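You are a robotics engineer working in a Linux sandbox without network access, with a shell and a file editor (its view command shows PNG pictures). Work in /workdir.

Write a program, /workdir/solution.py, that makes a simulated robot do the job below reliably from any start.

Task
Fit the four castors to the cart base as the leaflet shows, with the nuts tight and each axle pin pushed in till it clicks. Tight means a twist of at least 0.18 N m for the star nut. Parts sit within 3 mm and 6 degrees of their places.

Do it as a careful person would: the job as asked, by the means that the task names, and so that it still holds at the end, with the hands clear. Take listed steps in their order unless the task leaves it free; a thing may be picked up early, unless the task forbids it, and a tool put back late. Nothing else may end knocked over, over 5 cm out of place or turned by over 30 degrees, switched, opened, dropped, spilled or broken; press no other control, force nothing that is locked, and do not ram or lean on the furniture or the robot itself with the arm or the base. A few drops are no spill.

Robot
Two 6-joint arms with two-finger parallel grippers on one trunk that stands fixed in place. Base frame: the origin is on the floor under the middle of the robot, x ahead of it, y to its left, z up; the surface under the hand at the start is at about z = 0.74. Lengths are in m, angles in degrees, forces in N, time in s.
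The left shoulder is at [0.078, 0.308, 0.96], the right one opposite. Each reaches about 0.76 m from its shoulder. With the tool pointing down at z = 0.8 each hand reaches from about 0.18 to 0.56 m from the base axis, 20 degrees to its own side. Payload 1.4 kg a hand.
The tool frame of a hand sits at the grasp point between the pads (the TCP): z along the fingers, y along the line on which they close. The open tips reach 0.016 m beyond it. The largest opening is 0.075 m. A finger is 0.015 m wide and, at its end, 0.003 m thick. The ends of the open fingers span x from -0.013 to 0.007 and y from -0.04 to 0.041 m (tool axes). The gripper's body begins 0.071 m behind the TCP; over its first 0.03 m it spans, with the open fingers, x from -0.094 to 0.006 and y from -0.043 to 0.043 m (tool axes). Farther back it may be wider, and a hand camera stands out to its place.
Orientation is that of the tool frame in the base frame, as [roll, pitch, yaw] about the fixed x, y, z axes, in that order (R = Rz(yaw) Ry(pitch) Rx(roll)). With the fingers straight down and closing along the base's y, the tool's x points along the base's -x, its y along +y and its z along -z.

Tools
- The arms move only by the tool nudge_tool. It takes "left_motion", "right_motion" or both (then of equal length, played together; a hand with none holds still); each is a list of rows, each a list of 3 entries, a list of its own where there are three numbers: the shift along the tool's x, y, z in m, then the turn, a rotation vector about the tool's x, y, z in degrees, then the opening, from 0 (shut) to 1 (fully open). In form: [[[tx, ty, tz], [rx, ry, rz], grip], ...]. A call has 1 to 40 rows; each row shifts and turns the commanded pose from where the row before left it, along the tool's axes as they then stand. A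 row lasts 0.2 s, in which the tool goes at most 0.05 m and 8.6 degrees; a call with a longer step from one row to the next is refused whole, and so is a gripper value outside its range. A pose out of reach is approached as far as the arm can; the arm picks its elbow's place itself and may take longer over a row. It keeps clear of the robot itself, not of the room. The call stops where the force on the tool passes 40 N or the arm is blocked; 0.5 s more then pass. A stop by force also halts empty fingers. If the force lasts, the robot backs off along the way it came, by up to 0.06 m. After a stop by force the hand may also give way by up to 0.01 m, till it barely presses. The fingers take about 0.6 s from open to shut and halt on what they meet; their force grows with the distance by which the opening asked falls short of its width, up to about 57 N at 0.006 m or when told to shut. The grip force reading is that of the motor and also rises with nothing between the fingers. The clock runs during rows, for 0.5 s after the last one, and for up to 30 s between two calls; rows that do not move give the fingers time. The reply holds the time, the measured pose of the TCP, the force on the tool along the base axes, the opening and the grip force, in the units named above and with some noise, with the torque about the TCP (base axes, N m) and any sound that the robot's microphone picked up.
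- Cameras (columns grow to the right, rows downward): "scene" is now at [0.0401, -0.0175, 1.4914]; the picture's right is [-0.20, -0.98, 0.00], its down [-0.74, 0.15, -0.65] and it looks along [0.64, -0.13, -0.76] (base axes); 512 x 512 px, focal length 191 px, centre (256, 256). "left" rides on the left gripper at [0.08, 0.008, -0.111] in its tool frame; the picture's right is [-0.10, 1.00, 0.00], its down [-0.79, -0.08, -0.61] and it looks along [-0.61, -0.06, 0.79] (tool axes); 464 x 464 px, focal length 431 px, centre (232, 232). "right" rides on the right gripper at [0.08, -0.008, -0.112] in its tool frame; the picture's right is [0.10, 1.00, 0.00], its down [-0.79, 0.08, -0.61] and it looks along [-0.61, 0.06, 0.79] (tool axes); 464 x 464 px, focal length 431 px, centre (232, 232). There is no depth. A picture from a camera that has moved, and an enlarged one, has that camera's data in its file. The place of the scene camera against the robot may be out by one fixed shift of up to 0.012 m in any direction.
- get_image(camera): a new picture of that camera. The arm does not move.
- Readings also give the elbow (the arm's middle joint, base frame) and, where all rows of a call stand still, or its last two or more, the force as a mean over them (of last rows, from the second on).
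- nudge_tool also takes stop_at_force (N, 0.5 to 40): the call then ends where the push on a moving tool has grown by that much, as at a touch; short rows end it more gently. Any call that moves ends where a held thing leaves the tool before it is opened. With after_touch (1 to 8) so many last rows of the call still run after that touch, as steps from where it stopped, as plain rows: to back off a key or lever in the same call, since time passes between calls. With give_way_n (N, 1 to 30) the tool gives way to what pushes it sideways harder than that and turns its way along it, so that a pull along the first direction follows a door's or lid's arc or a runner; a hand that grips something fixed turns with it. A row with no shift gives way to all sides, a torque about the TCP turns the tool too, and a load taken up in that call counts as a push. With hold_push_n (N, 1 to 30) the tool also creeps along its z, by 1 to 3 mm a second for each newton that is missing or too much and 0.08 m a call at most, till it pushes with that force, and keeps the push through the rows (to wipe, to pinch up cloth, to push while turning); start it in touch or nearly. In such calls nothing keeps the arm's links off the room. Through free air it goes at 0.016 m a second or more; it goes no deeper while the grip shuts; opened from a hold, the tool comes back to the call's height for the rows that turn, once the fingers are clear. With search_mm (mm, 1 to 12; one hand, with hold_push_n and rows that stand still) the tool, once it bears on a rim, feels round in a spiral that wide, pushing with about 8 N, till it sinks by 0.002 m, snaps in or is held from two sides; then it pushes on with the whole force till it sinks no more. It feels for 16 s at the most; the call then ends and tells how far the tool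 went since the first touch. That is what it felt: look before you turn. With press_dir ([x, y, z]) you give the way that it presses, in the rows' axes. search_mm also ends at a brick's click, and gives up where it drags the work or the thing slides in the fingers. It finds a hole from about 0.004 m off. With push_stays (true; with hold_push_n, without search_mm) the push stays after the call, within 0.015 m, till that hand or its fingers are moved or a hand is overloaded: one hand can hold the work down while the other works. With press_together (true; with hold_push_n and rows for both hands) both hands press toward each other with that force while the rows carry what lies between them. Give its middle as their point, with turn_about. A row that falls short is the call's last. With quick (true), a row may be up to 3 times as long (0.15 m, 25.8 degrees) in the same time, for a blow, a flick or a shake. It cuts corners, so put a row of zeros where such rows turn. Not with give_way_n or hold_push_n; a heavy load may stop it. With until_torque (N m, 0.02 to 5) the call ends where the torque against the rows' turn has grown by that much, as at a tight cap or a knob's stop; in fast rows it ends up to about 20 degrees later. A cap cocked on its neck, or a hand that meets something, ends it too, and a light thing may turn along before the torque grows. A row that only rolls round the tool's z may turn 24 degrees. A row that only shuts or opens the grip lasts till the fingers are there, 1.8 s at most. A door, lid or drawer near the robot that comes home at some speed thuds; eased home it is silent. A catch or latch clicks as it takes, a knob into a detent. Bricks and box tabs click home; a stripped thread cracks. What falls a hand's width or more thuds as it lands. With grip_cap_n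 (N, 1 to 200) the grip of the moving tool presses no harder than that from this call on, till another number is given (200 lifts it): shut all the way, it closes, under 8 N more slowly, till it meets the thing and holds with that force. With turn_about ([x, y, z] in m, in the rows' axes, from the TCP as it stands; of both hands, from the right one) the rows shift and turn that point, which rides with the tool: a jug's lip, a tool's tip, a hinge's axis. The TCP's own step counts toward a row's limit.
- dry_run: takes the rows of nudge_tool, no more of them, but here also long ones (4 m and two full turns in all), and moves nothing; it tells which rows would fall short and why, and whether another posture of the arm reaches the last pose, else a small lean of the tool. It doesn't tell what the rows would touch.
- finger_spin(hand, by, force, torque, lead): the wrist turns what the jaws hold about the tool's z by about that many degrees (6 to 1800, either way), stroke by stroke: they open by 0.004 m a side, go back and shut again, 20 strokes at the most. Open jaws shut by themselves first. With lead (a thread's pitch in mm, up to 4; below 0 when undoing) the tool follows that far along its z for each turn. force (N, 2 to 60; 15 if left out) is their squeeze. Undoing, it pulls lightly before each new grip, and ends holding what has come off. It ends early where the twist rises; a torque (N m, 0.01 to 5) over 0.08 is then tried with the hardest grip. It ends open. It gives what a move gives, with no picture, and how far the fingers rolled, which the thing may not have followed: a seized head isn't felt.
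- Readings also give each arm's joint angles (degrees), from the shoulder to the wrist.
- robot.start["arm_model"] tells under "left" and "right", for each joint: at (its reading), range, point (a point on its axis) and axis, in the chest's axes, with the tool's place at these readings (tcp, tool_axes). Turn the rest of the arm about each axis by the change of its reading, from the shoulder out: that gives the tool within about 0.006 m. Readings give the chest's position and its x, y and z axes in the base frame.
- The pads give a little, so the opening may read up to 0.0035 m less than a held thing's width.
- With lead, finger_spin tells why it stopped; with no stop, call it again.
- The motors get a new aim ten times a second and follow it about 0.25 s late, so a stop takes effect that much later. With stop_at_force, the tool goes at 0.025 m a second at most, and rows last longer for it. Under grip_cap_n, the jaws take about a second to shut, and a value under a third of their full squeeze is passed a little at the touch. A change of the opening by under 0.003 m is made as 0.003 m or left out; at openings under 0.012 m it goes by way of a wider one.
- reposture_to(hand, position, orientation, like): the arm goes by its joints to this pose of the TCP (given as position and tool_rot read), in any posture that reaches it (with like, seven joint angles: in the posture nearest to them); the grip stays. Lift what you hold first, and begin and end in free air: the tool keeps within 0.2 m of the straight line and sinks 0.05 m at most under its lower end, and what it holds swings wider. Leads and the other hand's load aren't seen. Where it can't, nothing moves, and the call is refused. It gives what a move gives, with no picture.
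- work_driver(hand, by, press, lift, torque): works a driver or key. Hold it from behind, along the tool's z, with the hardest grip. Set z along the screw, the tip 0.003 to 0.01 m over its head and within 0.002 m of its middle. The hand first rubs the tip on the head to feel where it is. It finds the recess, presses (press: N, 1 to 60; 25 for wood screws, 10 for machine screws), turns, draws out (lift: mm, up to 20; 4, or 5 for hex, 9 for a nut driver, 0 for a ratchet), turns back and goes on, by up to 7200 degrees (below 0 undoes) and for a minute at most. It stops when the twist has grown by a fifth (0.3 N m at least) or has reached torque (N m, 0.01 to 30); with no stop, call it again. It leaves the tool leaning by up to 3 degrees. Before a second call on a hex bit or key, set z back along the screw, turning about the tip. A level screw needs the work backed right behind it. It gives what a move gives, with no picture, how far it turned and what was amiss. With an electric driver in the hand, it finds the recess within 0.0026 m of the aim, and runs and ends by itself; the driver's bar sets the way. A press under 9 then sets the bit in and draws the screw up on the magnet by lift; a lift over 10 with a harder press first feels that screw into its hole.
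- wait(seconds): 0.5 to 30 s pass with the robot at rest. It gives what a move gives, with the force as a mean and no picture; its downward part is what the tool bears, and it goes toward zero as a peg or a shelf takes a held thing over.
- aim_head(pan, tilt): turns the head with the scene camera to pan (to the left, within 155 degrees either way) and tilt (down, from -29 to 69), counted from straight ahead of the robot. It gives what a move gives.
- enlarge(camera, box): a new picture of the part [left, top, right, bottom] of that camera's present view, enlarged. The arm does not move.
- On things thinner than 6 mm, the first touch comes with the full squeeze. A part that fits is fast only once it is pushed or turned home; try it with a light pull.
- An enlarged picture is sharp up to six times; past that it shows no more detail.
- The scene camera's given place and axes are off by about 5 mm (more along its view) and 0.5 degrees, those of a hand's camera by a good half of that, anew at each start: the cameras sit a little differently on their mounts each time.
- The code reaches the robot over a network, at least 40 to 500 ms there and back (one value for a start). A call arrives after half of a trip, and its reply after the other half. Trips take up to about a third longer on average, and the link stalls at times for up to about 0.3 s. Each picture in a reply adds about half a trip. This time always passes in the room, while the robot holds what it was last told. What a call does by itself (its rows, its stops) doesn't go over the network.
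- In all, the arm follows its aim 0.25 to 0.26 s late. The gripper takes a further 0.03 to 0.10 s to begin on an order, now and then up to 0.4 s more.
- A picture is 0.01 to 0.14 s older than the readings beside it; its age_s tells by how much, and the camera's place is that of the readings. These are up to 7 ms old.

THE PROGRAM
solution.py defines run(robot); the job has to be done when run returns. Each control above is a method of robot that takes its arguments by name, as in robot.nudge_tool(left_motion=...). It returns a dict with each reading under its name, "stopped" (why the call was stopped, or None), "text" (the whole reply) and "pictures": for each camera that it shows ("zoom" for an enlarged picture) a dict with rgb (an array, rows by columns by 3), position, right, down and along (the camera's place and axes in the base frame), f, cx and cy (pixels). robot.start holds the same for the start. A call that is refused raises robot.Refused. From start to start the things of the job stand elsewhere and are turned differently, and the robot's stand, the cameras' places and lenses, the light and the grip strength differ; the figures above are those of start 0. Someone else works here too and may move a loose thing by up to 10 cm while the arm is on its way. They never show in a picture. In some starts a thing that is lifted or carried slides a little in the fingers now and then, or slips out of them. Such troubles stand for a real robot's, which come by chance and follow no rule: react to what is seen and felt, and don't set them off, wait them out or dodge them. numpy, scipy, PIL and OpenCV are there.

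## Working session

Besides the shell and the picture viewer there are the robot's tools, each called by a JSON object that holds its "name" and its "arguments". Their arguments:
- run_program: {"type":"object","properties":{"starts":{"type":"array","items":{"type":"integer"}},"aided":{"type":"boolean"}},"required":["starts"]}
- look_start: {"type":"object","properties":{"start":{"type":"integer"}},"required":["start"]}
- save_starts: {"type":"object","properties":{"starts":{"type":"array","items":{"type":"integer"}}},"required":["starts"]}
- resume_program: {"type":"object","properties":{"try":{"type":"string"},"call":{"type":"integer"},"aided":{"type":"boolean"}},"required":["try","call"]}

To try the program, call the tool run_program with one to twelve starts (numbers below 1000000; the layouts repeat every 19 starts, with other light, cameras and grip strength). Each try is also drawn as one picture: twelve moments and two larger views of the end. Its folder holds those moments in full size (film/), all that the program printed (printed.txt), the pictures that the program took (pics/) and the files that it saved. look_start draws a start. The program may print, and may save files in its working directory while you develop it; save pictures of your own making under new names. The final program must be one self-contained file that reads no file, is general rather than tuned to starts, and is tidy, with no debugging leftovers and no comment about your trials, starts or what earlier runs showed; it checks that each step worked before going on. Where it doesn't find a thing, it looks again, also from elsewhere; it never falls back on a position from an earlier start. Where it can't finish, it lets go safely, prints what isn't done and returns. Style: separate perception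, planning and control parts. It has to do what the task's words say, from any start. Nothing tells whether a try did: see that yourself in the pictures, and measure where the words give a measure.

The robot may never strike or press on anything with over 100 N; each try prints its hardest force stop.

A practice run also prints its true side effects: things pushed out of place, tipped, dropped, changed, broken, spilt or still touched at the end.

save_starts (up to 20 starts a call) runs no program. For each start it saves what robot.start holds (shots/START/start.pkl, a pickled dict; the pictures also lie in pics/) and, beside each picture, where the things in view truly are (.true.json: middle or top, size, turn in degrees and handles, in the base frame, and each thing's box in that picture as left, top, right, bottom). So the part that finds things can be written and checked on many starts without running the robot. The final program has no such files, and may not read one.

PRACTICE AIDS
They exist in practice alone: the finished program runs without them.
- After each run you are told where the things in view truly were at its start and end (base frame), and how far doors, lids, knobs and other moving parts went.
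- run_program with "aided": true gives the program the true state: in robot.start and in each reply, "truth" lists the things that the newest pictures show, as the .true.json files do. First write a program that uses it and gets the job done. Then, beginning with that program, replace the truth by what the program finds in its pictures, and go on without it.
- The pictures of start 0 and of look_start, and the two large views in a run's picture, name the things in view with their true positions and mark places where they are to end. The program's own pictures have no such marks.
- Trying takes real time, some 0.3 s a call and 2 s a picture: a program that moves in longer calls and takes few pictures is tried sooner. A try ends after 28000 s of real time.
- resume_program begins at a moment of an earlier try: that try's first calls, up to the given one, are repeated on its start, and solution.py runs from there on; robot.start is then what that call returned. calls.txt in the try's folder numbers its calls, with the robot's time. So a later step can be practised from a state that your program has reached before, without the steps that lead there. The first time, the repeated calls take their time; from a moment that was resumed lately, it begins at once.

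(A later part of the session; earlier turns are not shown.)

{"name": "run_program", "arguments": {"starts": [0], "aided": true}}

```text
start 0: the program ran to its end; ended at 1 s after 4 calls; force stops 0; side effects: none; picture: runs/002_start0/film.png
truly, at the start (base frame, m): cart base middle [0.545, -0.08, 0.773], turned -90.0 degrees; bumper pad middle [0.37, 0.287, 0.753], turned 104.0 degrees; castor fork middle [0.392, 0.16, 0.771], turned -90.0 degrees; castor wheel middle [0.392, -0.301, 0.776], turned -90.0 degrees; bumper pad middle [0.474, 0.298, 0.753], turned -90.0 degrees; castor fork middle [0.474, 0.16, 0.771], turned -90.0 degrees; castor wheel middle [0.474, -0.301, 0.776], turned -90.0 degrees; bumper pad middle [0.556, 0.298, 0.753], turned -90.0 degrees; castor fork middle [0.556, 0.16, 0.771], turned -90.0 degrees; castor wheel middle [0.556, -0.301, 0.776], turned -90.0 degrees; bumper pad middle [0.638, 0.298, 0.753], turned -90.0 degrees; castor fork middle [0.638, 0.16, 0.771], turned -90.0 degrees; castor wheel middle [0.638, -0.301, 0.776], turned -90.0 degrees; axle pin middle [0.397, -0.385, 0.763], turned -90.0 degrees; axle pin middle [0.479, -0.385, 0.763], turned -90.0 degrees; axle pin middle [0.561, -0.385, 0.763], turned -90.0 degrees
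truly, at the end (base frame, m): cart base middle [0.545, -0.08, 0.773], turned -90.0 degrees; bumper pad middle [0.37, 0.287, 0.753], turned 104.0 degrees; castor fork middle [0.392, 0.16, 0.771], turned -90.0 degrees; castor wheel middle [0.392, -0.301, 0.776], turned -90.0 degrees; bumper pad middle [0.474, 0.298, 0.753], turned -90.0 degrees; castor fork middle [0.474, 0.16, 0.771], turned -90.0 degrees; castor wheel middle [0.474, -0.301, 0.776], turned -90.0 degrees; bumper pad middle [0.556, 0.298, 0.753], turned -90.0 degrees; castor fork middle [0.556, 0.16, 0.771], turned -90.0 degrees; castor wheel middle [0.556, -0.301, 0.776], turned -90.0 degrees; bumper pad middle [0.638, 0.298, 0.753], turned -90.0 degrees; castor fork middle [0.638, 0.16, 0.771], turned -90.0 degrees; castor wheel middle [0.638, -0.301, 0.776], turned -90.0 degrees; axle pin middle [0.397, -0.385, 0.763], turned -90.0 degrees; axle pin middle [0.479, -0.385, 0.763], turned -90.0 degrees; axle pin middle [0.561, -0.385, 0.763], turned -90.0 degrees
taken
4.88 times; it has an f, cx and cy of its own
```

```bash
cd /workdir; ls -R runs | head -60; cat runs/002_start0/calls.txt; cat runs/002_start0/pics/*zoom*.json
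```

```text
runs:
002_start0

runs/002_start0:
calls.txt
film
film.png
pics
printed.txt
solution.py

runs/002_start0/film:
00_0s.png
01_0s.png
02_0s.png
03_0s.png
04_0s.png
05_0s.png
06_0s.png
07_0s.png
08_0s.png
09_1s.png
10_1s.png
11_1s.png

runs/002_start0/pics:
000_left.json
000_left.png
000_right.json
000_right.png
000_scene.json
000_scene.png
001_scene.json
001_scene.png
002_zoom.json
002_zoom.png
003_zoom.json
003_zoom.png
004_zoom.json
004_zoom.png
1 0.1 s get_image
2 0.4 s enlarge
3 0.7 s enlarge
4 0.9 s enlarge
{"position": [0.0401, -0.0175, 1.4914], "right": [-0.1991, -0.98, 0.0], "down": [-0.7422, 0.1508, -0.653], "along": [0.6399, -0.13, -0.7574], "f": 931.8, "cx": 297.4, "cy": 504.7, "age_s": 0.043}{"position": [0.0401, -0.0175, 1.4914], "right": [-0.1991, -0.98, 0.0], "down": [-0.7422, 0.1508, -0.653], "along": [0.6399, -0.13, -0.7574], "f": 1087.1, "cx": 290.1, "cy": 147.9, "age_s": 0.023}{"position": [0.0401, -0.0175, 1.4914], "right": [-0.1991, -0.98, 0.0], "down": [-0.7422, 0.1508, -0.653], "along": [0.6399, -0.13, -0.7574], "f": 1029.9, "cx": 665.6, "cy": 32.3, "age_s": 0.023}
```

View /workdir/runs/002_start0/film.png

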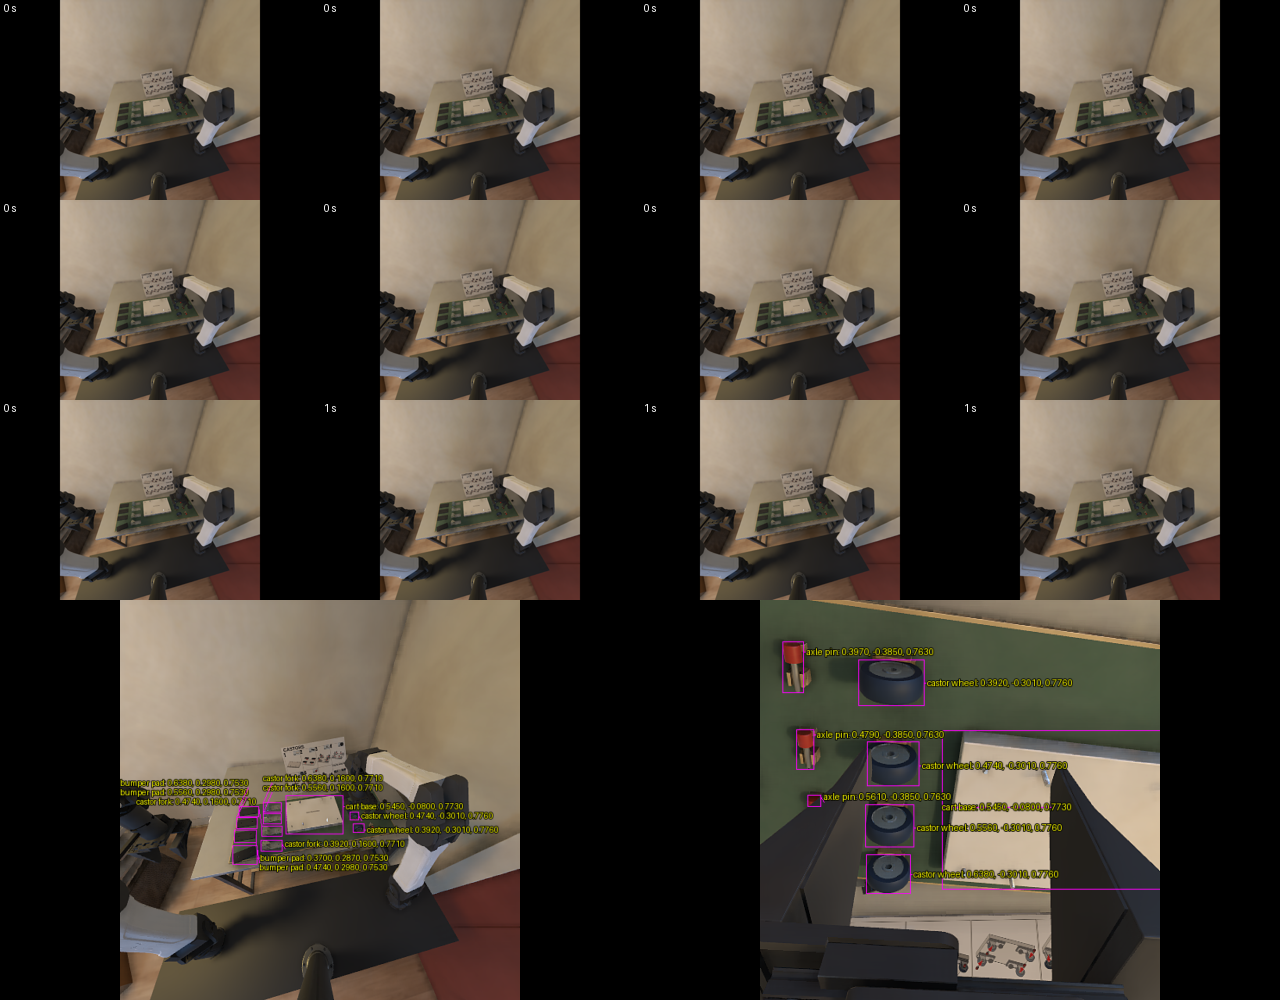

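View /workdir/runs/002_start0/pics/002_zoom.png

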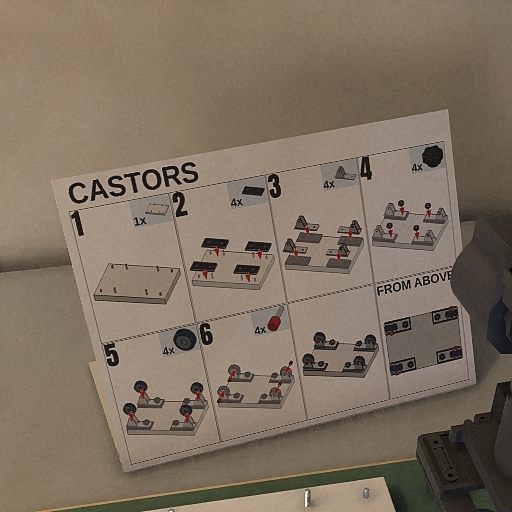

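View /workdir/runs/002_start0/pics/003_zoom.png

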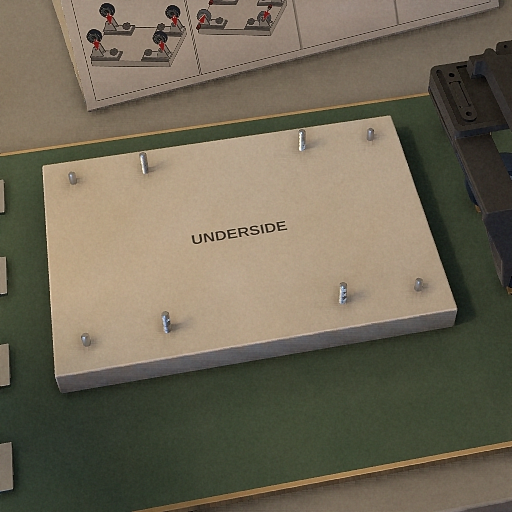

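View /workdir/runs/002_start0/pics/004_zoom.png

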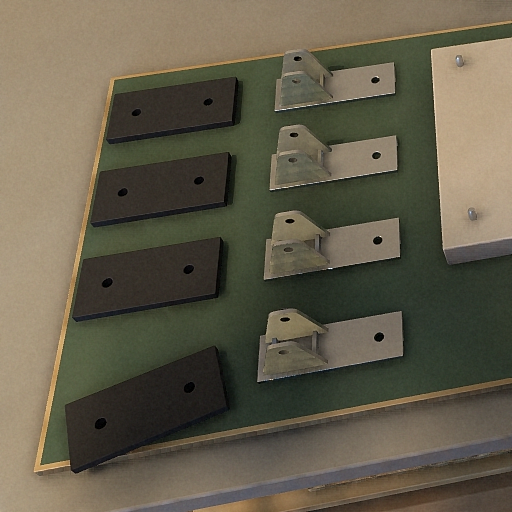

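```bash
cd /workdir; cat > solution.py <<'E'
import numpy as np
from scipy.spatial.transform import Rotation as Rot
def pose(r,h):
    return np.array(r[h+'_position']), Rot.from_euler('xyz',r[h+'_tool_rot'],degrees=True).as_matrix()
DOWN=np.diag([-1.,1,-1])
def Rz(a): return Rot.from_euler('z',a,degrees=True).as_matrix()
def Ry(a): return Rot.from_euler('y',a,degrees=True).as_matrix()
def rows(p0,R0,p1,R1,g,step=0.03,ang=6):
    rv=Rot.from_matrix(R0.T@R1).as_rotvec()
    n=int(max(1,np.ceil(np.linalg.norm(p1-p0)/step),np.ceil(np.degrees(np.linalg.norm(rv))/ang)))
    out=[];R=R0
    for i in range(n):
        out.append([(R.T@(p1-p0)/n).tolist(),np.degrees(rv/n).tolist(),g])
        R=R@Rot.from_rotvec(rv/n).as_matrix()
    return out
def run(robot):
    r=robot.start
    cmd={h:pose(r,h) for h in('left','right')}
    def go(h,p,R,g=1):
        p=np.array(p,float)
        r=robot.nudge_tool(**{h+'_motion':rows(*cmd[h],p,R,g)})
        cmd[h]=(p,R)
        q,Q=pose(r,h)
        print(h,'cmd',p,'err',(q-p).round(4),np.degrees(Rot.from_matrix(Q@R.T).as_rotvec()).round(1),r['stopped'],list(r['pictures']),r[h+'_ft_force'],r[h+'_joint angles'])
        return r
    r=go('right',[0.25,-0.5,0.98],DOWN)
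    print(r['text'])
    robot.enlarge(camera="scene",box=[205,170,295,235])
    robot.enlarge(camera="scene",box=[290,220,375,305])
    r=go('right',[0.45,-0.1,0.98],DOWN)
    r=go('right',[0.6,-0.1,0.92],Ry(-35)@DOWN)
    robot.get_image(camera='right')
    for b in ([0,0,232,232],[232,0,464,232],[116,116,348,348]):
        robot.enlarge(camera='right',box=b)
    for i in range(3):
        r=robot.nudge_tool(right_motion=[[[0,0,0],[0,0,0],1]])
        print(r['right_position'],r['right_tool_rot'])
    r=go('right',[0.45,-0.1,0.98],DOWN)
    r=go('right',[0.40,-0.34,0.86],DOWN)
    robot.get_image(camera='right')
    r=go('left',[0.40,0.16,0.86],DOWN)
    robot.get_image(camera='left')
E
```

```text
(no output)
```

{"name": "run_program", "arguments": {"starts": [0], "aided": true}}

```text
start 0: the program ran to its end; ended at 21 s after 17 calls; force stops 0; side effects: none; picture: runs/003_start0/film.png
truly, at the start (base frame, m): cart base middle [0.545, -0.08, 0.773], turned -90.0 degrees; bumper pad middle [0.37, 0.287, 0.753], turned 104.0 degrees; castor fork middle [0.392, 0.16, 0.771], turned -90.0 degrees; castor wheel middle [0.392, -0.301, 0.776], turned -90.0 degrees; bumper pad middle [0.474, 0.298, 0.753], turned -90.0 degrees; castor fork middle [0.474, 0.16, 0.771], turned -90.0 degrees; castor wheel middle [0.474, -0.301, 0.776], turned -90.0 degrees; bumper pad middle [0.556, 0.298, 0.753], turned -90.0 degrees; castor fork middle [0.556, 0.16, 0.771], turned -90.0 degrees; castor wheel middle [0.556, -0.301, 0.776], turned -90.0 degrees; bumper pad middle [0.638, 0.298, 0.753], turned -90.0 degrees; castor fork middle [0.638, 0.16, 0.771], turned -90.0 degrees; castor wheel middle [0.638, -0.301, 0.776], turned -90.0 degrees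; axle pin middle [0.397, -0.385, 0.763], turned -90.0 degrees; axle pin middle [0.479, -0.385, 0.763], turned -90.0 degrees; axle pin middle [0.561, -0.385, 0.763], turned -90.0 degrees
truly, at the end (base frame, m): cart base middle [0.545, -0.08, 0.773], turned -90.0 degrees; bumper pad middle [0.37, 0.287, 0.753], turned 104.0 degrees; castor fork middle [0.392, 0.16, 0.771], turned -90.0 degrees; castor wheel middle [0.392, -0.301, 0.776], turned -90.0 degrees; bumper pad middle [0.474, 0.298, 0.753], turned -90.0 degrees; castor fork middle [0.474, 0.16, 0.771], turned -90.0 degrees; castor wheel middle [0.474, -0.301, 0.776], turned -90.0 degrees; bumper pad middle [0.556, 0.298, 0.753], turned -90.0 degrees; castor fork middle [0.556, 0.16, 0.771], turned -90.0 degrees; castor wheel middle [0.556, -0.301, 0.776], turned -90.0 degrees; bumper pad middle [0.638, 0.298, 0.753], turned -90.0 degrees; castor fork middle [0.638, 0.16, 0.771], turned -90.0 degrees; castor wheel middle [0.638, -0.301, 0.776], turned -90.0 degrees; star nut middle [0.465, -0.471, 0.757], turned 172.0 degrees; axle pin middle [0.397, -0.385, 0.763], turned -90.0 degrees; star nut middle [0.539, -0.462, 0.757], turned 37.0 degrees
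right cmd [ 0.25 -0.5   0.98] err [-0.0019 -0.0006  0.0002] [-0.4  0.3 -0.3] None [] [-1.5, 1.5, -0.7] [-40.6, 7.6, 0.0, 96.5, 75.9, 90.5, -40.3]
time: 2.6
left_position: [0.2898, 0.421, 0.9996]
left_tool_rot: [179.3, -0.2, -179.9]
left_ft_force: [-0.2, 0.5, 0.0]
left_wrist_torque: [-0.03, -0.02, 0.04]
left_finger_gap: 0.0749
left_grip_force: 0.0
left_joint angles: [-23.4, 6.0, 0.0, 93.9, 80.1, 90.7, -23.3]
left_elbow: [0.104, 0.3189, 1.2229]
right_position: [0.2481, -0.5006, 0.9802]
right_tool_rot: [-179.6, -0.3, 179.7]
right_ft_force: [-1.5, 1.5, -0.7]
right_wrist_torque: [-0.03, 0.0, -0.04]
right_finger_gap: 0.0749
right_grip_force: 0.0
right_joint angles: [-40.6, 7.6, 0.0, 96.5, 75.9, 90.5, -40.3]
right_elbow: [0.102, -0.336, 1.2219]
right joints allow a turn about the tool's z of: [170.0, -80.0]
chest position: [-0.0001, -0.0, 0.9598]
chest axes: [[1.0, 0.0, 0.0], [0.0, 1.0, 0.0], [0.0, 0.0, 1.0]]
head pan, tilt: [-11.5, 49.2]
right cmd [ 0.45 -0.1   0.98] err [-0.0295 -0.0526  0.002 ] [ 0.9 -0.5  0.3] None [] [-2.1, -1.1, -1.3] [19.8, 37.5, 0.0, 54.1, 87.7, 89.4, 19.5]
right cmd [ 0.6  -0.1   0.92] err [-0.0279 -0.0507  0.0057] [ 0.9 -0.5  0.1] None [] [-1.2, -0.6, 0.8] [18.0, 37.7, 0.0, 70.8, 37.1, 99.5, 15.2]
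[0.572, -0.1508, 0.9257] [178.9, 35.5, 179.5]
[0.572, -0.1508, 0.9257] [178.9, 35.5, 179.5]
[0.572, -0.1508, 0.9256] [178.9, 35.4, 179.5]
right cmd [ 0.45 -0.1   0.98] err [-0.0286 -0.0539 -0.0027] [-0.2 -0.7  0.1] None [] [-1.8, -0.8, -1.4] [20.0, 37.5, 0.0, 55.1, 86.8, 90.4, 19.9]
right cmd [ 0.4  -0.34  0.86] err [-0.0248 -0.0541  0.0025] [-0.7 -1.1 -0.3] None [] [-0.2, 0.1, 1.3] [-14.5, 25.3, 0.0, 100.6, 52.9, 90.5, -14.2]
left cmd [0.4  0.16 0.86] err [-0.0013  0.0008  0.003 ] [-0.2  0.1 -0.1] None [] [-2.7, 0.9, 0.1] [19.9, 33.8, 0.0, 87.5, 58.7, 89.8, 19.8]
```

```bash
cd /workdir; cat > mont.py <<'E'
import sys
from PIL import Image, ImageDraw
def mont(files,out,cols=3,size=None):
    ims=[Image.open(f).convert('RGB') for f in files]
    s=size or max(max(i.size) for i in ims)
    rows=(len(ims)+cols-1)//cols
    W=Image.new('RGB',(s*min(cols,len(ims)),s*rows))
    for k,(f,im) in enumerate(zip(files,ims)):
        sc=s/max(im.size); im=im.resize((int(im.size[0]*sc),int(im.size[1]*sc)),Image.LANCZOS)
        ImageDraw.Draw(im).text((3,3),f.split('/')[-1],fill=(255,255,0))
        W.paste(im,((k%cols)*s,(k//cols)*s))
    W.save(out)
if __name__=='__main__':
    cols=int(sys.argv[1]); size=int(sys.argv[2]) or None
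    mont(sys.argv[3:],'/workdir/pics/m.png',cols,size)
E
ls runs/003_start0/pics/*.png; cat runs/003_start0/calls.txt; python3 mont.py 3 600 $(ls runs/003_start0/pics/*.png | grep -v 000_)
```

```text
runs/003_start0/pics/000_left.png
runs/003_start0/pics/000_right.png
runs/003_start0/pics/000_scene.png
runs/003_start0/pics/002_zoom.png
runs/003_start0/pics/003_zoom.png
runs/003_start0/pics/007_right.png
runs/003_start0/pics/008_zoom.png
runs/003_start0/pics/009_zoom.png
runs/003_start0/pics/010_zoom.png
runs/003_start0/pics/017_right.png
runs/003_start0/pics/020_left.png
1 2.6 s nudge_tool
2 3.0 s enlarge
3 3.3 s enlarge
4 6.9 s nudge_tool
5 8.8 s nudge_tool
6 9.0 s get_image
7 9.2 s enlarge
8 9.5 s enlarge
9 9.8 s enlarge
10 10.8 s nudge_tool
11 11.7 s nudge_tool
12 12.6 s nudge_tool
13 14.6 s nudge_tool
14 17.3 s nudge_tool
15 17.4 s get_image
16 20.4 s nudge_tool
17 20.6 s get_image
```

View /workdir/pics/m.png

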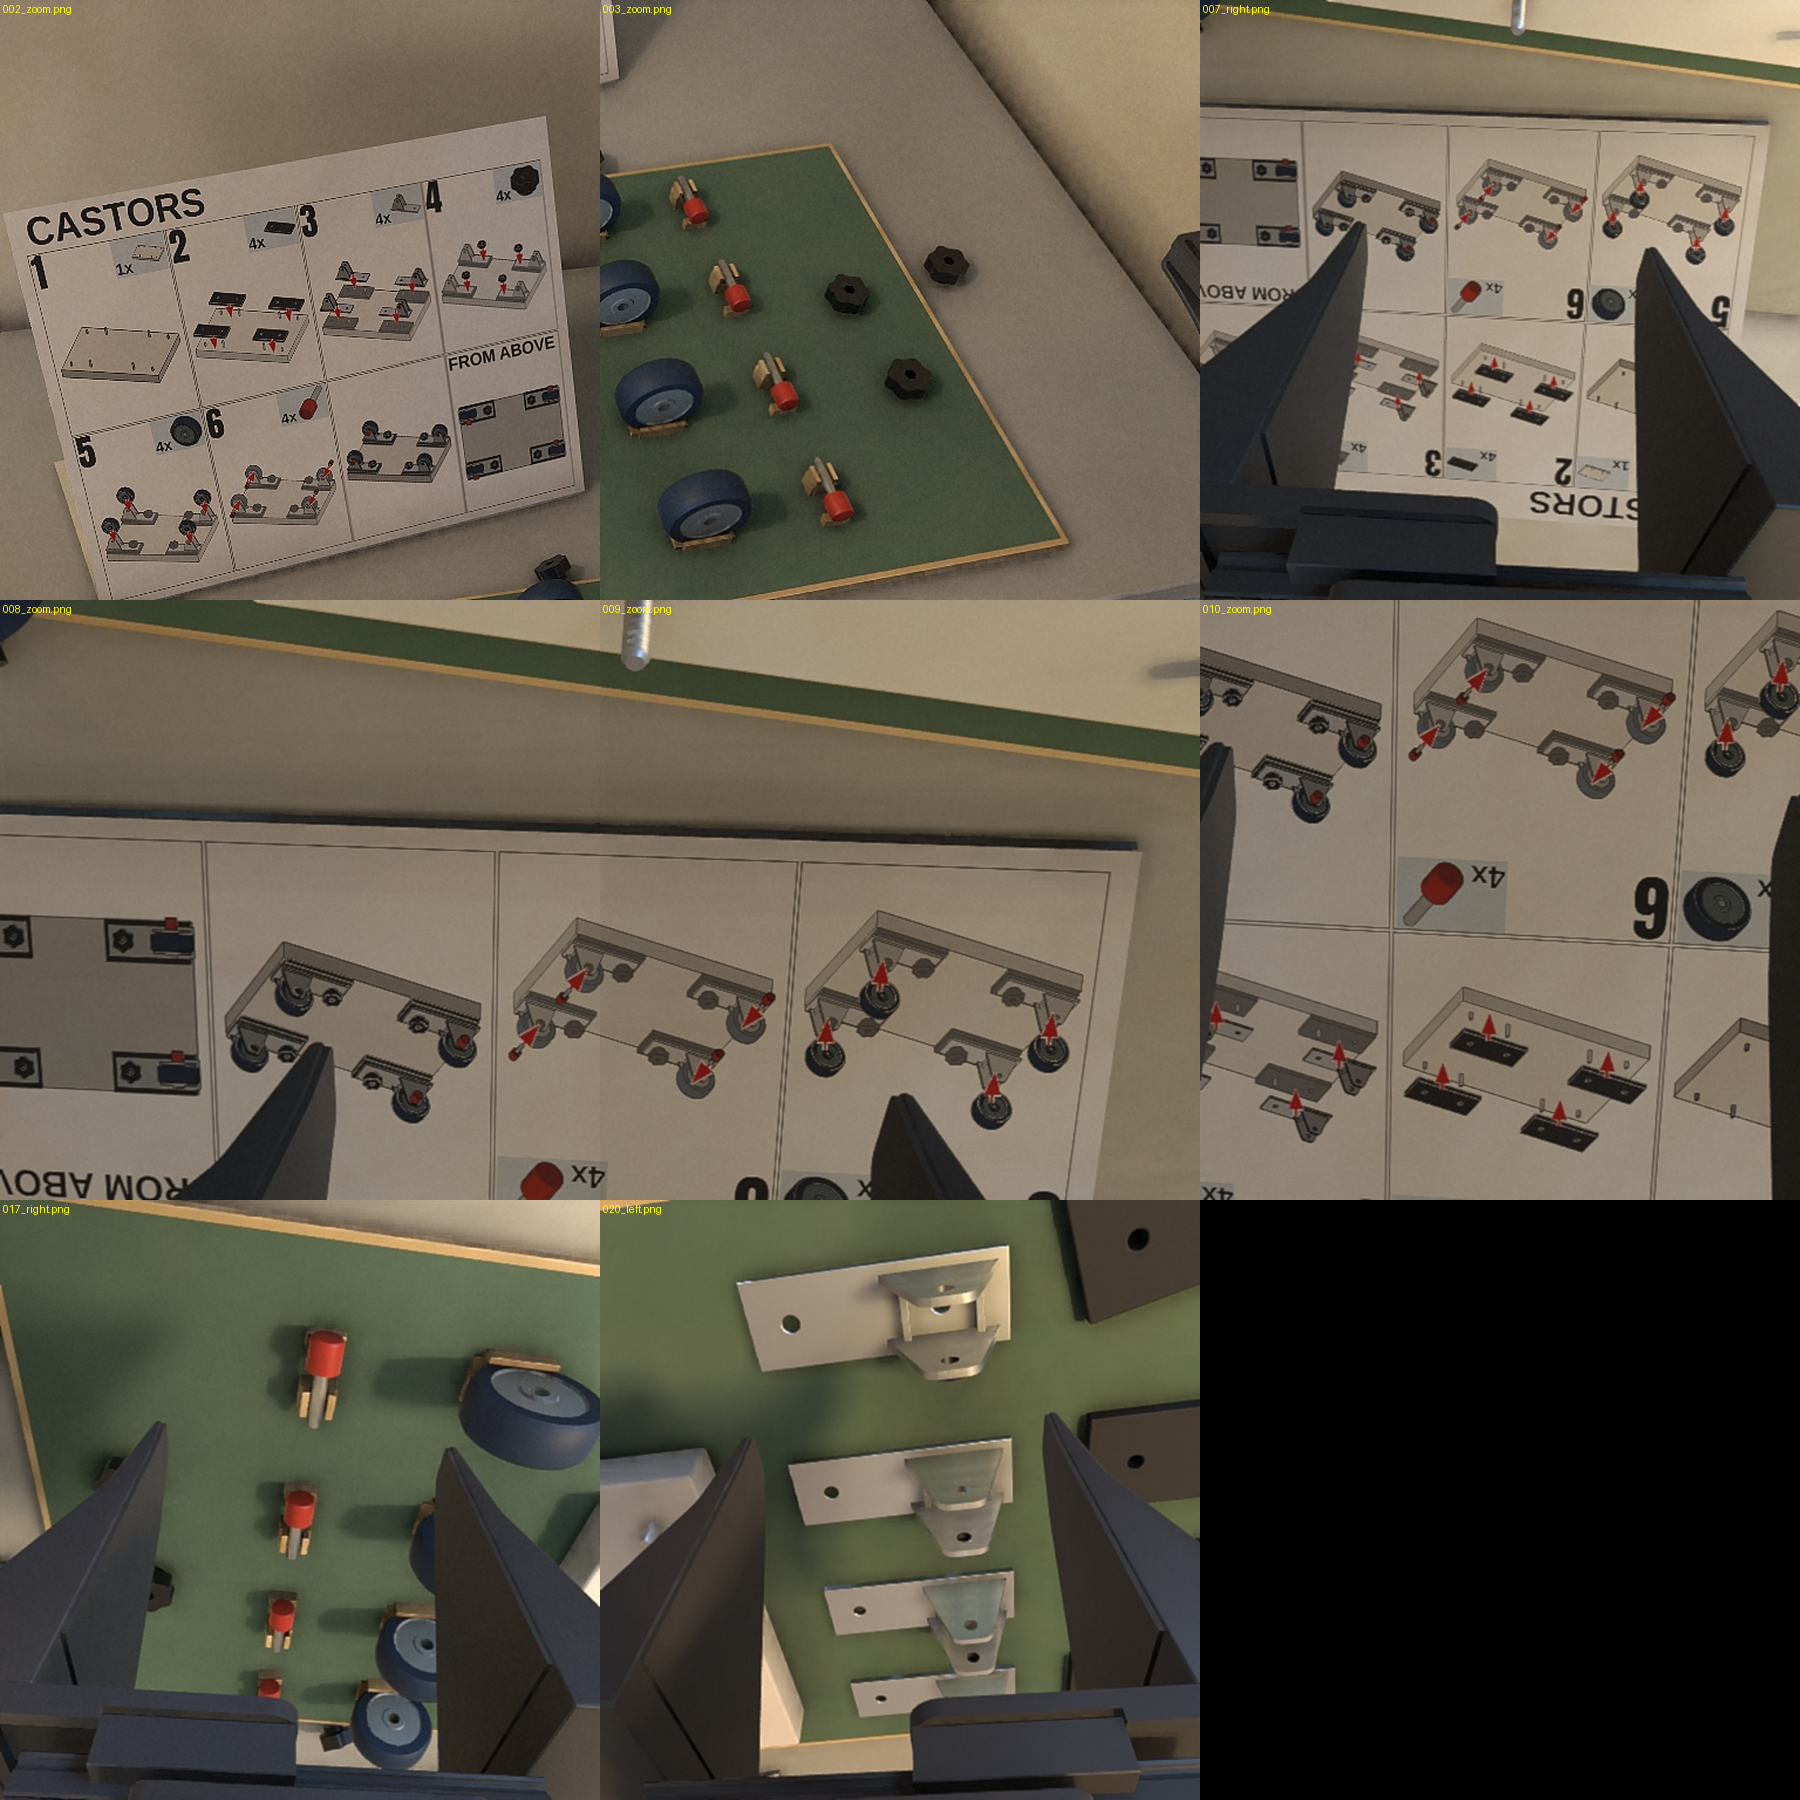

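```bash
cd /workdir; cat runs/003_start0/printed.txt | head -5; python3 - <<'E'
import pickle, numpy as np
from scipy.spatial.transform import Rotation as Rot
np.set_printoptions(precision=4,suppress=True,linewidth=150)
# bring each model to zero readings
for st in (0,1,4):
  s=pickle.load(open(f'shots/{st}/start.pkl','rb'))
  for h in('left','right'):
    m=s['arm_model'][h]
    idx=[0,1,3,4,5,6]
    P=np.array(m['point'])[idx];A=np.array(m['axis'])[idx];q=np.radians(np.array(m['at'])[idx])
    T=np.eye(4)
    tgt=np.radians([0,0,90,0,90,0])
    P0=[];A0=[]
    for i in range(6):
        P0.append(T[:3,:3]@P[i]+T[:3,3]);A0.append(T[:3,:3]@A[i])
        R=Rot.from_rotvec(A[i]/np.linalg.norm(A[i])*(tgt[i]-q[i])).as_matrix()
        E=np.eye(4);E[:3,:3]=R;E[:3,3]=P[i]-R@P[i]
        T=T@E
    print(st,h);print(np.c_[P0,A0]);print(T[:3,:3]@m['tcp']+T[:3,3]);print((T[:3,:3]@np.array(m['tool_axes']).T).T.ravel())
E
```

```text
right cmd [ 0.25 -0.5   0.98] err [-0.0019 -0.0006  0.0002] [-0.4  0.3 -0.3] None [] [-1.5, 1.5, -0.7] [-40.6, 7.6, 0.0, 96.5, 75.9, 90.5, -40.3]
time: 2.6
left_position: [0.2898, 0.421, 0.9996]
left_tool_rot: [179.3, -0.2, -179.9]
left_ft_force: [-0.2, 0.5, 0.0]
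0 left
[[ 0.06    0.3    -0.0409  0.      0.     -1.    ]
 [ 0.08    0.2999  0.     -0.      1.      0.    ]
 [ 0.08    0.3     0.264  -0.      1.     -0.    ]
 [ 0.3251  0.3     0.324  -0.      1.     -0.    ]
 [ 0.3991  0.3     0.3634  0.0001  0.      1.    ]
 [ 0.4344  0.3     0.3239 -1.     -0.0001  0.0001]]
[0.5654 0.3    0.28  ]
[-0.0001 -0.0001 -1.     -0.      1.     -0.      1.      0.0001 -0.0001]
0 right
[[ 0.06   -0.3    -0.0409  0.      0.      1.    ]
 [ 0.08   -0.3    -0.      0.0001  1.      0.    ]
 [ 0.08   -0.3     0.264   0.0001  1.      0.    ]
 [ 0.325  -0.3     0.324   0.0001  1.      0.    ]
 [ 0.3989 -0.3     0.3634  0.     -0.     -1.    ]
 [ 0.4342 -0.3     0.324   1.     -0.     -0.    ]]
[ 0.5652 -0.3     0.28  ]
[-0. -0. -1.  0.  1.  0.  1. -0. -0.]
1 left
[[ 0.06    0.3    -0.0409  0.      0.     -1.    ]
 [ 0.0799  0.3     0.      0.      1.      0.    ]
 [ 0.08    0.3     0.264   0.      1.     -0.    ]
 [ 0.325   0.2999  0.324   0.      1.     -0.    ]
 [ 0.399   0.2999  0.3635 -0.      0.      1.    ]
 [ 0.4343  0.3     0.324  -1.     -0.      0.    ]]
[0.5653 0.3    0.2801]
[ 0.  0. -1. -0.  1.  0.  1.  0. -0.]
1 right
[[ 0.06   -0.3    -0.0409  0.      0.      1.    ]
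 [ 0.08   -0.3     0.      0.0001  1.      0.    ]
 [ 0.08   -0.2999  0.264   0.0001  1.     -0.    ]
 [ 0.325  -0.3     0.324   0.0001  1.     -0.    ]
 [ 0.3989 -0.3     0.3635 -0.0001 -0.0001 -1.    ]
 [ 0.4343 -0.3001  0.324   1.     -0.     -0.    ]]
[ 0.5653 -0.3     0.28  ]
[-0.0001 -0.     -1.      0.      1.     -0.      1.     -0.     -0.    ]
4 left
[[ 0.06    0.3    -0.0409  0.      0.     -1.    ]
 [ 0.08    0.3     0.     -0.0001  1.      0.    ]
 [ 0.08    0.2999  0.264  -0.0001  1.      0.    ]
 [ 0.325   0.2999  0.3241 -0.0001  1.     -0.    ]
 [ 0.399   0.3     0.3636 -0.0001 -0.0001  1.    ]
 [ 0.4343  0.3     0.324  -1.     -0.0001 -0.0002]]
[0.5653 0.3001 0.2801]
[ 0.0002  0.0001 -1.     -0.0001  1.      0.      1.      0.0001  0.0002]
4 right
[[ 0.06   -0.3    -0.0409  0.      0.      1.    ]
 [ 0.08   -0.3     0.     -0.      1.      0.    ]
 [ 0.08   -0.2999  0.264  -0.      1.     -0.    ]
 [ 0.325  -0.3     0.324  -0.      1.     -0.    ]
 [ 0.399  -0.3     0.3635  0.0001  0.     -1.    ]
 [ 0.4343 -0.3     0.3239  1.      0.     -0.    ]]
[ 0.5653 -0.2999  0.28  ]
[-0.  0. -1. -0.  1. -0.  1.  0. -0.]
```

```bash
mkdir -p /workdir/dev; cd /workdir; cat > dev/kin.py <<'E'
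import numpy as np
from scipy.spatial.transform import Rotation as Rot
np.set_printoptions(precision=4,suppress=True,linewidth=170)
def rot(axis,deg):
    return Rot.from_euler(axis,deg,degrees=True).as_matrix()
def TT(R=None,p=None):
    T=np.eye(4)
    if R is not None: T[:3,:3]=R
    if p is not None: T[:3,3]=p
    return T
def inv(T):
    return TT(T[:3,:3].T,-T[:3,:3].T@T[:3,3])
def expm(v):
    a=np.linalg.norm(v)
    if a<1e-12: return np.eye(3)
    x,y,z=v/a
    K=np.array([[0,-z,y],[z,0,-x],[-y,x,0]])
    return np.eye(3)+np.sin(a)*K+(1-np.cos(a))*K@K
def logm(R):
    return Rot.from_matrix(R).as_rotvec()
DOWN=np.diag([-1.,1,-1])
def tool(yaw=0,tilt=0,az=None):
    """yaw: turn of the down-pointing tool about the vertical; tilt: lean of the fingers toward azimuth az"""
    if az is None: az=yaw
    return rot('z',az)@rot('y',-tilt)@rot('z',yaw-az)@DOWN
IDX=[0,1,3,4,5,6]
class Chain:
    def __init__(s,m,chest):
        s.P=np.array(m['point'])[IDX]+chest
        s.A=np.array(m['axis'])[IDX]; s.A/=np.linalg.norm(s.A,axis=1)[:,None]
        s.q0=np.radians(np.array(m['at'])[IDX])
        s.lim=np.radians(np.array(m['range'])[IDX])
        s.T0=TT(Rot.from_matrix(np.array(m['tool_axes']).T).as_matrix(),np.array(m['tcp'])+chest)
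    def fk(s,q,jac=False):
        R=np.eye(3);t=np.zeros(3);P=[];A=[]
        for i in range(6):
            P.append(R@s.P[i]+t);A.append(R@s.A[i])
            Ri=expm(s.A[i]*(q[i]-s.q0[i]))
            t=t+R@(s.P[i]-Ri@s.P[i]);R=R@Ri
        T=TT(R,t)@s.T0
        if not jac: return T
        P=np.array(P);A=np.array(A)
        return T,np.r_[np.cross(A,T[:3,3]-P).T,A.T]
    def ik(s,T,q=None,clip=True):
        q=(s.q0 if q is None else q).copy()
        w=np.array([1,1,1,.2,.2,.2])
        for it in range(60):
            F,J=s.fk(q,True)
            e=np.r_[T[:3,3]-F[:3,3],logm(T[:3,:3]@F[:3,:3].T)]*w
            if np.abs(e).max()<2e-5: return q,0.
            J=J*w[:,None]
            d=np.linalg.solve(J.T@J+1e-5*np.eye(6),J.T@e)
            q=q+d*min(1,0.4/np.abs(d).max())
            if clip: q=np.clip(q,s.lim[:,0],s.lim[:,1])
        return q,np.abs(e).max()
E
cat > /tmp/reach.py <<'E'
import sys,pickle; sys.path.insert(0,'/workdir/dev')
from kin import *
s=pickle.load(open('/workdir/shots/0/start.pkl','rb'))
C={h:Chain(s['arm_model'][h],np.array([0,0,.96])) for h in('left','right')}
def ok(h,p,R):
    q,e=C[h].ik(TT(R,p))
    m=np.degrees(np.minimum(q-C[h].lim[:,0],C[h].lim[:,1]-q))
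    return e<1e-3 and m.min()>3 and m[2]>20
for name,R,z in (('yaw0',tool(0),.79),('yaw+90',tool(90),.76),('yaw-90',tool(-90),.76),('yaw0 t30',tool(0,30),.79),('yaw0 t45',tool(0,45),.79),('yaw-90 t30',tool(-90,30),.78),('yaw90 t-30',tool(90,-30),.78),('yaw -135',tool(-135),.78)):
    print(name)
    for y in np.arange(.5,-.25,-.1):
        xs=[x for x in np.arange(.3,.8,.01) if ok('left',[x,y,z],R)]
        print('   y %.2f'%y,(round(min(xs),2),round(max(xs),2)) if xs else None,end='')
    print()
E
python3 /tmp/reach.py | sed 's/np.float64//g'
```

```text
yaw0
   y 0.50 ((0.3), (0.5))   y 0.40 ((0.3), (0.53))   y 0.30 ((0.3), (0.54))   y 0.20 ((0.3), (0.53))   y 0.10 ((0.3), (0.5))   y 0.00 ((0.3), (0.45))   y -0.10 ((0.3), (0.36))   y -0.20 None
yaw+90
   y 0.50 ((0.3), (0.53))   y 0.40 ((0.3), (0.57))   y 0.30 ((0.3), (0.59))   y 0.20 ((0.3), (0.59))   y 0.10 ((0.4), (0.56))   y 0.00 None   y -0.10 None   y -0.20 None
yaw-90
   y 0.50 ((0.4), (0.57))   y 0.40 ((0.3), (0.59))   y 0.30 ((0.3), (0.59))   y 0.20 ((0.3), (0.57))   y 0.10 ((0.3), (0.53))   y 0.00 ((0.3), (0.46))   y -0.10 ((0.3), (0.35))   y -0.20 None
yaw0 t30
   y 0.50 ((0.3), (0.63))   y 0.40 ((0.3), (0.66))   y 0.30 ((0.33), (0.67))   y 0.20 ((0.3), (0.66))   y 0.10 ((0.3), (0.63))   y 0.00 ((0.3), (0.58))   y -0.10 ((0.3), (0.49))   y -0.20 ((0.3), (0.32))
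yaw0 t45
   y 0.50 ((0.3), (0.69))   y 0.40 ((0.37), (0.72))   y 0.30 ((0.39), (0.73))   y 0.20 ((0.37), (0.72))   y 0.10 ((0.3), (0.69))   y 0.00 ((0.3), (0.64))   y -0.10 ((0.3), (0.56))   y -0.20 ((0.3), (0.4))
yaw-90 t30
   y 0.50 None   y 0.40 ((0.42), (0.55))   y 0.30 ((0.3), (0.58))   y 0.20 ((0.3), (0.59))   y 0.10 ((0.3), (0.58))   y 0.00 ((0.3), (0.54))   y -0.10 ((0.3), (0.48))   y -0.20 ((0.3), (0.39))
yaw90 t-30
   y 0.50 ((0.3), (0.44))   y 0.40 ((0.3), (0.52))   y 0.30 ((0.3), (0.57))   y 0.20 ((0.3), (0.59))   y 0.10 ((0.3), (0.59))   y 0.00 ((0.51), (0.57))   y -0.10 None   y -0.20 None
yaw -135
   y 0.50 None   y 0.40 None   y 0.30 None   y 0.20 ((0.3), (0.45))   y 0.10 ((0.3), (0.56))   y 0.00 ((0.3), (0.5))   y -0.10 ((0.3), (0.4))   y -0.20 None
```

```bash
cd /workdir; cat > dev/arm0.py <<'E'
import pickle
class Arm:
    def __init__(s,robot,h):
        s.robot,s.h=robot,h
        s.r=robot.start
        s.cmd=s.meas(); s.g=1.
        s.log=[]
    def meas(s):
        return TT(Rot.from_euler('xyz',s.r[s.h+'_tool_rot'],degrees=True).as_matrix(),s.r[s.h+'_position'])
    def rows(s,T,g,step=0.03,ang=6):
        p0,R0,p1,R1=s.cmd[:3,3],s.cmd[:3,:3],T[:3,3],T[:3,:3]
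        rv=logm(R0.T@R1)
        n=int(max(1,np.ceil(np.linalg.norm(p1-p0)/step),np.ceil(np.degrees(np.linalg.norm(rv))/ang)))
        out=[];R=R0
        for i in range(n):
            out.append([(R.T@(p1-p0)/n).tolist(),np.degrees(rv/n).tolist(),g])
            R=R@expm(rv/n)
        return out
    def err(s):
        M=s.meas()
        return np.r_[(M[:3,3]-s.cmd[:3,3])*1000,np.degrees(logm(M[:3,:3]@s.cmd[:3,:3].T))].round(1)
    def go(s,p,R=None,g=None,step=0.03,say=True,**kw):
        if g is not None: s.g=g
        T=TT(s.cmd[:3,:3] if R is None else R,p)
        s.r=s.robot.nudge_tool(**{s.h+'_motion':s.rows(T,s.g,step)},**kw)
        s.cmd=T
        e=s.err()
        if say: print(s.h,'go',T[:3,3],'err',e,s.r['stopped'],'F',s.r[s.h+'_ft_force'],'q',s.r[s.h+'_joint angles'],'gap',s.r[s.h+'_finger_gap'])
        if np.abs(e[:3]).max()>15 or s.r['stopped']:
            print(s.r['text']); s.cmd=s.meas()
        return s.r
    def shot(s,tag):
        r=s.robot.get_image(camera=s.h)
        s.log.append((tag,r))
        return r
    def zoom(s,tag,box):
        r=s.robot.enlarge(camera=s.h,box=box)
        s.log.append((tag,r))
        return r
E
cat > dev/exp1.py <<'E'
def run(robot):
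    L,R=Arm(robot,'left'),Arm(robot,'right')
    R.go([0.3,-0.45,0.92],tool(0))
    L.go([0.42,0.16,0.86],tool(0))
    for ax in range(3):
        p0=L.meas()[:3,3]
        for d in [1]*5+[-1]*8+[1]*3:
            p=L.cmd[:3,3].copy();p[ax]+=d*0.0005
            L.go(p,say=False)
            print(ax,d,((L.meas()[:3,3]-p0)*1000).round(1),L.err(),L.r['left_ft_force'])
    # fork views
    for p,Rm in [([0.41,0.16,0.83],tool(0)),([0.39,0.15,0.83],tool(-45)),([0.39,0.14,0.83],tool(-90)),([0.39,0.16,0.83],tool(90)),([0.42,0.16,0.82],tool(0,-30)),([0.39,0.17,0.83],tool(0,30))]:
        L.go(p,Rm); L.shot('fork')
    for p,Rm in [([0.50,0.3,0.82],tool(0,0)),([0.48,0.3,0.80],tool(0,-25)),([0.47,0.3,0.80],tool(-90,0))]:
        L.go(p,Rm); L.shot('pad')
    L.go([0.45,0.2,0.88],tool(-45,0))
    for p,Rm in [([0.46,0.02,0.84],tool(0,10)),([0.46,0.02,0.84],tool(-90,10)),([0.50,0.02,0.9],tool(-60,15)),([0.45,0.05,0.93],tool(-30,15))]:
        L.go(p,Rm); L.shot('base')
    L.go([0.35,0.3,0.93],tool(0))
    for p,Rm in [([0.39,-0.385,0.80],tool(0,0)),([0.39,-0.385,0.80],tool(90,0)),([0.39,-0.385,0.84],tool(90,0)),([0.39,-0.3,0.84],tool(0,0)),([0.39,-0.3,0.84],tool(90,0)),([0.465,-0.47,0.83],tool(0,0)),([0.465,-0.47,0.79],tool(0,0)),([0.465,-0.3,0.86],tool(0,0)),([0.47,-0.18,0.84],tool(0,0)),([0.47,-0.18,0.84],tool(90,0)),([0.5,-0.15,0.92],tool(45,10))]:
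        R.go(p,Rm); R.shot('r')
    R.go([0.7,-0.2,0.92],tool(0,0))
    R.go([0.4,-0.3,0.92],tool(0,0))
    pickle.dump((L.log,R.log),open('log.pkl','wb'))
E
cat dev/kin.py dev/arm0.py dev/exp1.py > solution.py
```

```text
(no output)
```

{"name": "run_program", "arguments": {"starts": [0], "aided": true}}

```text
start 0: the program ran to its end; ended at 128 s after 102 calls; force stops 0; side effects: none; picture: runs/004_start0/film.png
truly, at the start (base frame, m): cart base middle [0.545, -0.08, 0.773], turned -90.0 degrees; bumper pad middle [0.37, 0.287, 0.753], turned 104.0 degrees; castor fork middle [0.392, 0.16, 0.771], turned -90.0 degrees; castor wheel middle [0.392, -0.301, 0.776], turned -90.0 degrees; bumper pad middle [0.474, 0.298, 0.753], turned -90.0 degrees; castor fork middle [0.474, 0.16, 0.771], turned -90.0 degrees; castor wheel middle [0.474, -0.301, 0.776], turned -90.0 degrees; bumper pad middle [0.556, 0.298, 0.753], turned -90.0 degrees; castor fork middle [0.556, 0.16, 0.771], turned -90.0 degrees; castor wheel middle [0.556, -0.301, 0.776], turned -90.0 degrees; bumper pad middle [0.638, 0.298, 0.753], turned -90.0 degrees; castor fork middle [0.638, 0.16, 0.771], turned -90.0 degrees; castor wheel middle [0.638, -0.301, 0.776], turned -90.0 degrees; axle pin middle [0.397, -0.385, 0.763], turned -90.0 degrees; axle pin middle [0.479, -0.385, 0.763], turned -90.0 degrees; axle pin middle [0.561, -0.385, 0.763], turned -90.0 degrees
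truly, at the end (base frame, m): cart base middle [0.545, -0.08, 0.773], turned -90.0 degrees; bumper pad middle [0.37, 0.287, 0.753], turned 104.0 degrees; castor fork middle [0.392, 0.16, 0.771], turned -90.0 degrees; castor wheel middle [0.392, -0.301, 0.776], turned -90.0 degrees; bumper pad middle [0.474, 0.298, 0.753], turned -90.0 degrees; castor fork middle [0.474, 0.16, 0.771], turned -90.0 degrees; castor wheel middle [0.474, -0.301, 0.776], turned -90.0 degrees; bumper pad middle [0.556, 0.298, 0.753], turned -90.0 degrees; castor fork middle [0.556, 0.16, 0.771], turned -90.0 degrees; castor wheel middle [0.556, -0.301, 0.776], turned -90.0 degrees; bumper pad middle [0.638, 0.298, 0.753], turned -90.0 degrees; castor fork middle [0.638, 0.16, 0.771], turned -90.0 degrees; castor wheel middle [0.638, -0.301, 0.776], turned -90.0 degrees; axle pin middle [0.397, -0.385, 0.763], turned -90.0 degrees; star nut middle [0.539, -0.462, 0.757], turned 37.0 degrees; axle pin middle [0.479, -0.385, 0.763], turned -90.0 degrees
-0.3] None F [0.2, 0.2, -0.9] q [-7.3, 21.4, 0.0, 113.5, 45.9, 89.9, -96.9] gap 0.0749
right go [ 0.39 -0.3   0.84] err [-1.  -1.8  2.   0.2 -0.2  0. ] None F [0.0, 0.1, 0.3] q [-0.3, 28.3, 0.0, 101.3, 50.2, 89.8, -0.3] gap 0.0749
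right go [ 0.39 -0.3   0.84] err [-0.9  0.1 -2.   0.1  0.5 -0.4] None F [2.8, 0.2, -1.1] q [7.5, 21.5, 0.0, 112.6, 46.4, 89.9, -82.0] gap 0.0749
right go [ 0.465 -0.47   0.83 ] err [ 0.3  1.   3.5 -0.3 -0.5  0.4] None F [-2.4, 1.3, -0.7] q [-20.6, 52.6, 0.0, 61.7, 65.2, 90.1, -21.0] gap 0.0749
right go [ 0.465 -0.47   0.79 ] err [ 4.2 -0.1  7.5 -0.4 -0.8  0.4] None F [0.3, 0.0, 1.0] q [-20.5, 55.8, 0.0, 64.2, 59.2, 90.1, -20.9] gap 0.0749
right go [ 0.465 -0.3    0.86 ] err [-3.4 -0.7 -9.7  0.3  1.2  0.3] None F [0.3, -0.2, -1.1] q [-0.2, 44.6, 0.0, 72.6, 64.1, 89.7, -0.5] gap 0.0749
right go [ 0.47 -0.18  0.84] err [-1.7  2.6  1.4  0.7 -0.2  0.3] None F [-3.4, -0.9, 0.4] q [15.0, 49.3, 0.0, 66.1, 64.2, 89.4, 14.7] gap 0.0749
right go [ 0.47 -0.18  0.84] err [-1.  -2.1 -5.2 -0.1  0.8 -0.5] None F [2.0, 0.9, -0.4] q [21.5, 43.8, 0.0, 77.4, 59.5, 89.8, -68.0] gap 0.0749
right go [ 0.5  -0.15  0.92] err [-0.5  0.4  1.1 -0.2 -0.4  0.4] None F [-4.2, -0.5, -1.0] q [19.8, 47.2, 0.0, 50.6, 72.9, 86.0, -25.4] gap 0.0749
right go [ 0.7  -0.2   0.92] err [-172.6   45.3    1.4    3.5   -9.2   39.3] None F [1.1, -0.2, -0.6] q [17.9, 62.9, 0.0, 21.0, 87.2, 86.3, -21.3] gap 0.0749
time: 125.9
left_position: [0.3249, 0.2905, 0.9182]
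left_tool_rot: [178.0, 9.0, -175.5]
left_ft_force: [0.8, 0.2, 0.4]
left_wrist_torque: [0.01, 0.0, 0.02]
left_finger_gap: 0.0749
left_grip_force: 0.1
left_joint angles: [2.8, 1.6, 0.0, 116.3, 53.5, 93.1, 7.2]
left_elbow: [0.0869, 0.299, 1.2241]
right_position: [0.5274, -0.1547, 0.9214]
right_tool_rot: [179.8, 9.7, -140.6]
right_ft_force: [1.1, -0.2, -0.6]
right_wrist_torque: [0.01, -0.01, 0.0]
right_finger_gap: 0.0749
right_grip_force: 0.1
right_joint angles: [17.9, 62.9, 0.0, 21.0, 87.2, 86.3, -21.3]
right_elbow: [0.3032, -0.222, 1.08]
right hand out of reach, approached as far as the arm can: row 2 (row 2: joint 4 at its end (1 is at the shoulder); short by 0.024 m and 5.0 degrees)
right joints allow a turn about the tool's z of: [10.0, -100.0]
chest position: [-0.0001, -0.0, 0.9598]
chest axes: [[1.0, 0.0, 0.0], [0.0, 1.0, 0.0], [0.0, 0.0, 1.0]]
head pan, tilt: [-11.5, 49.2]
right go [ 0.4  -0.3   0.92] err [-0.5  0.7 -2.3  0.   1.5 -0.1] None F [2.4, 0.4, 0.5] q [0.1, 27.1, 0.0, 85.3, 69.0, 90.0, 0.2] gap 0.0749
```

```bash
cd /workdir; ls runs; ls runs/004*
```

```text
002_start0
003_start0
004_start0
calls.txt
film
film.png
log.pkl
pics
printed.txt
solution.py
```

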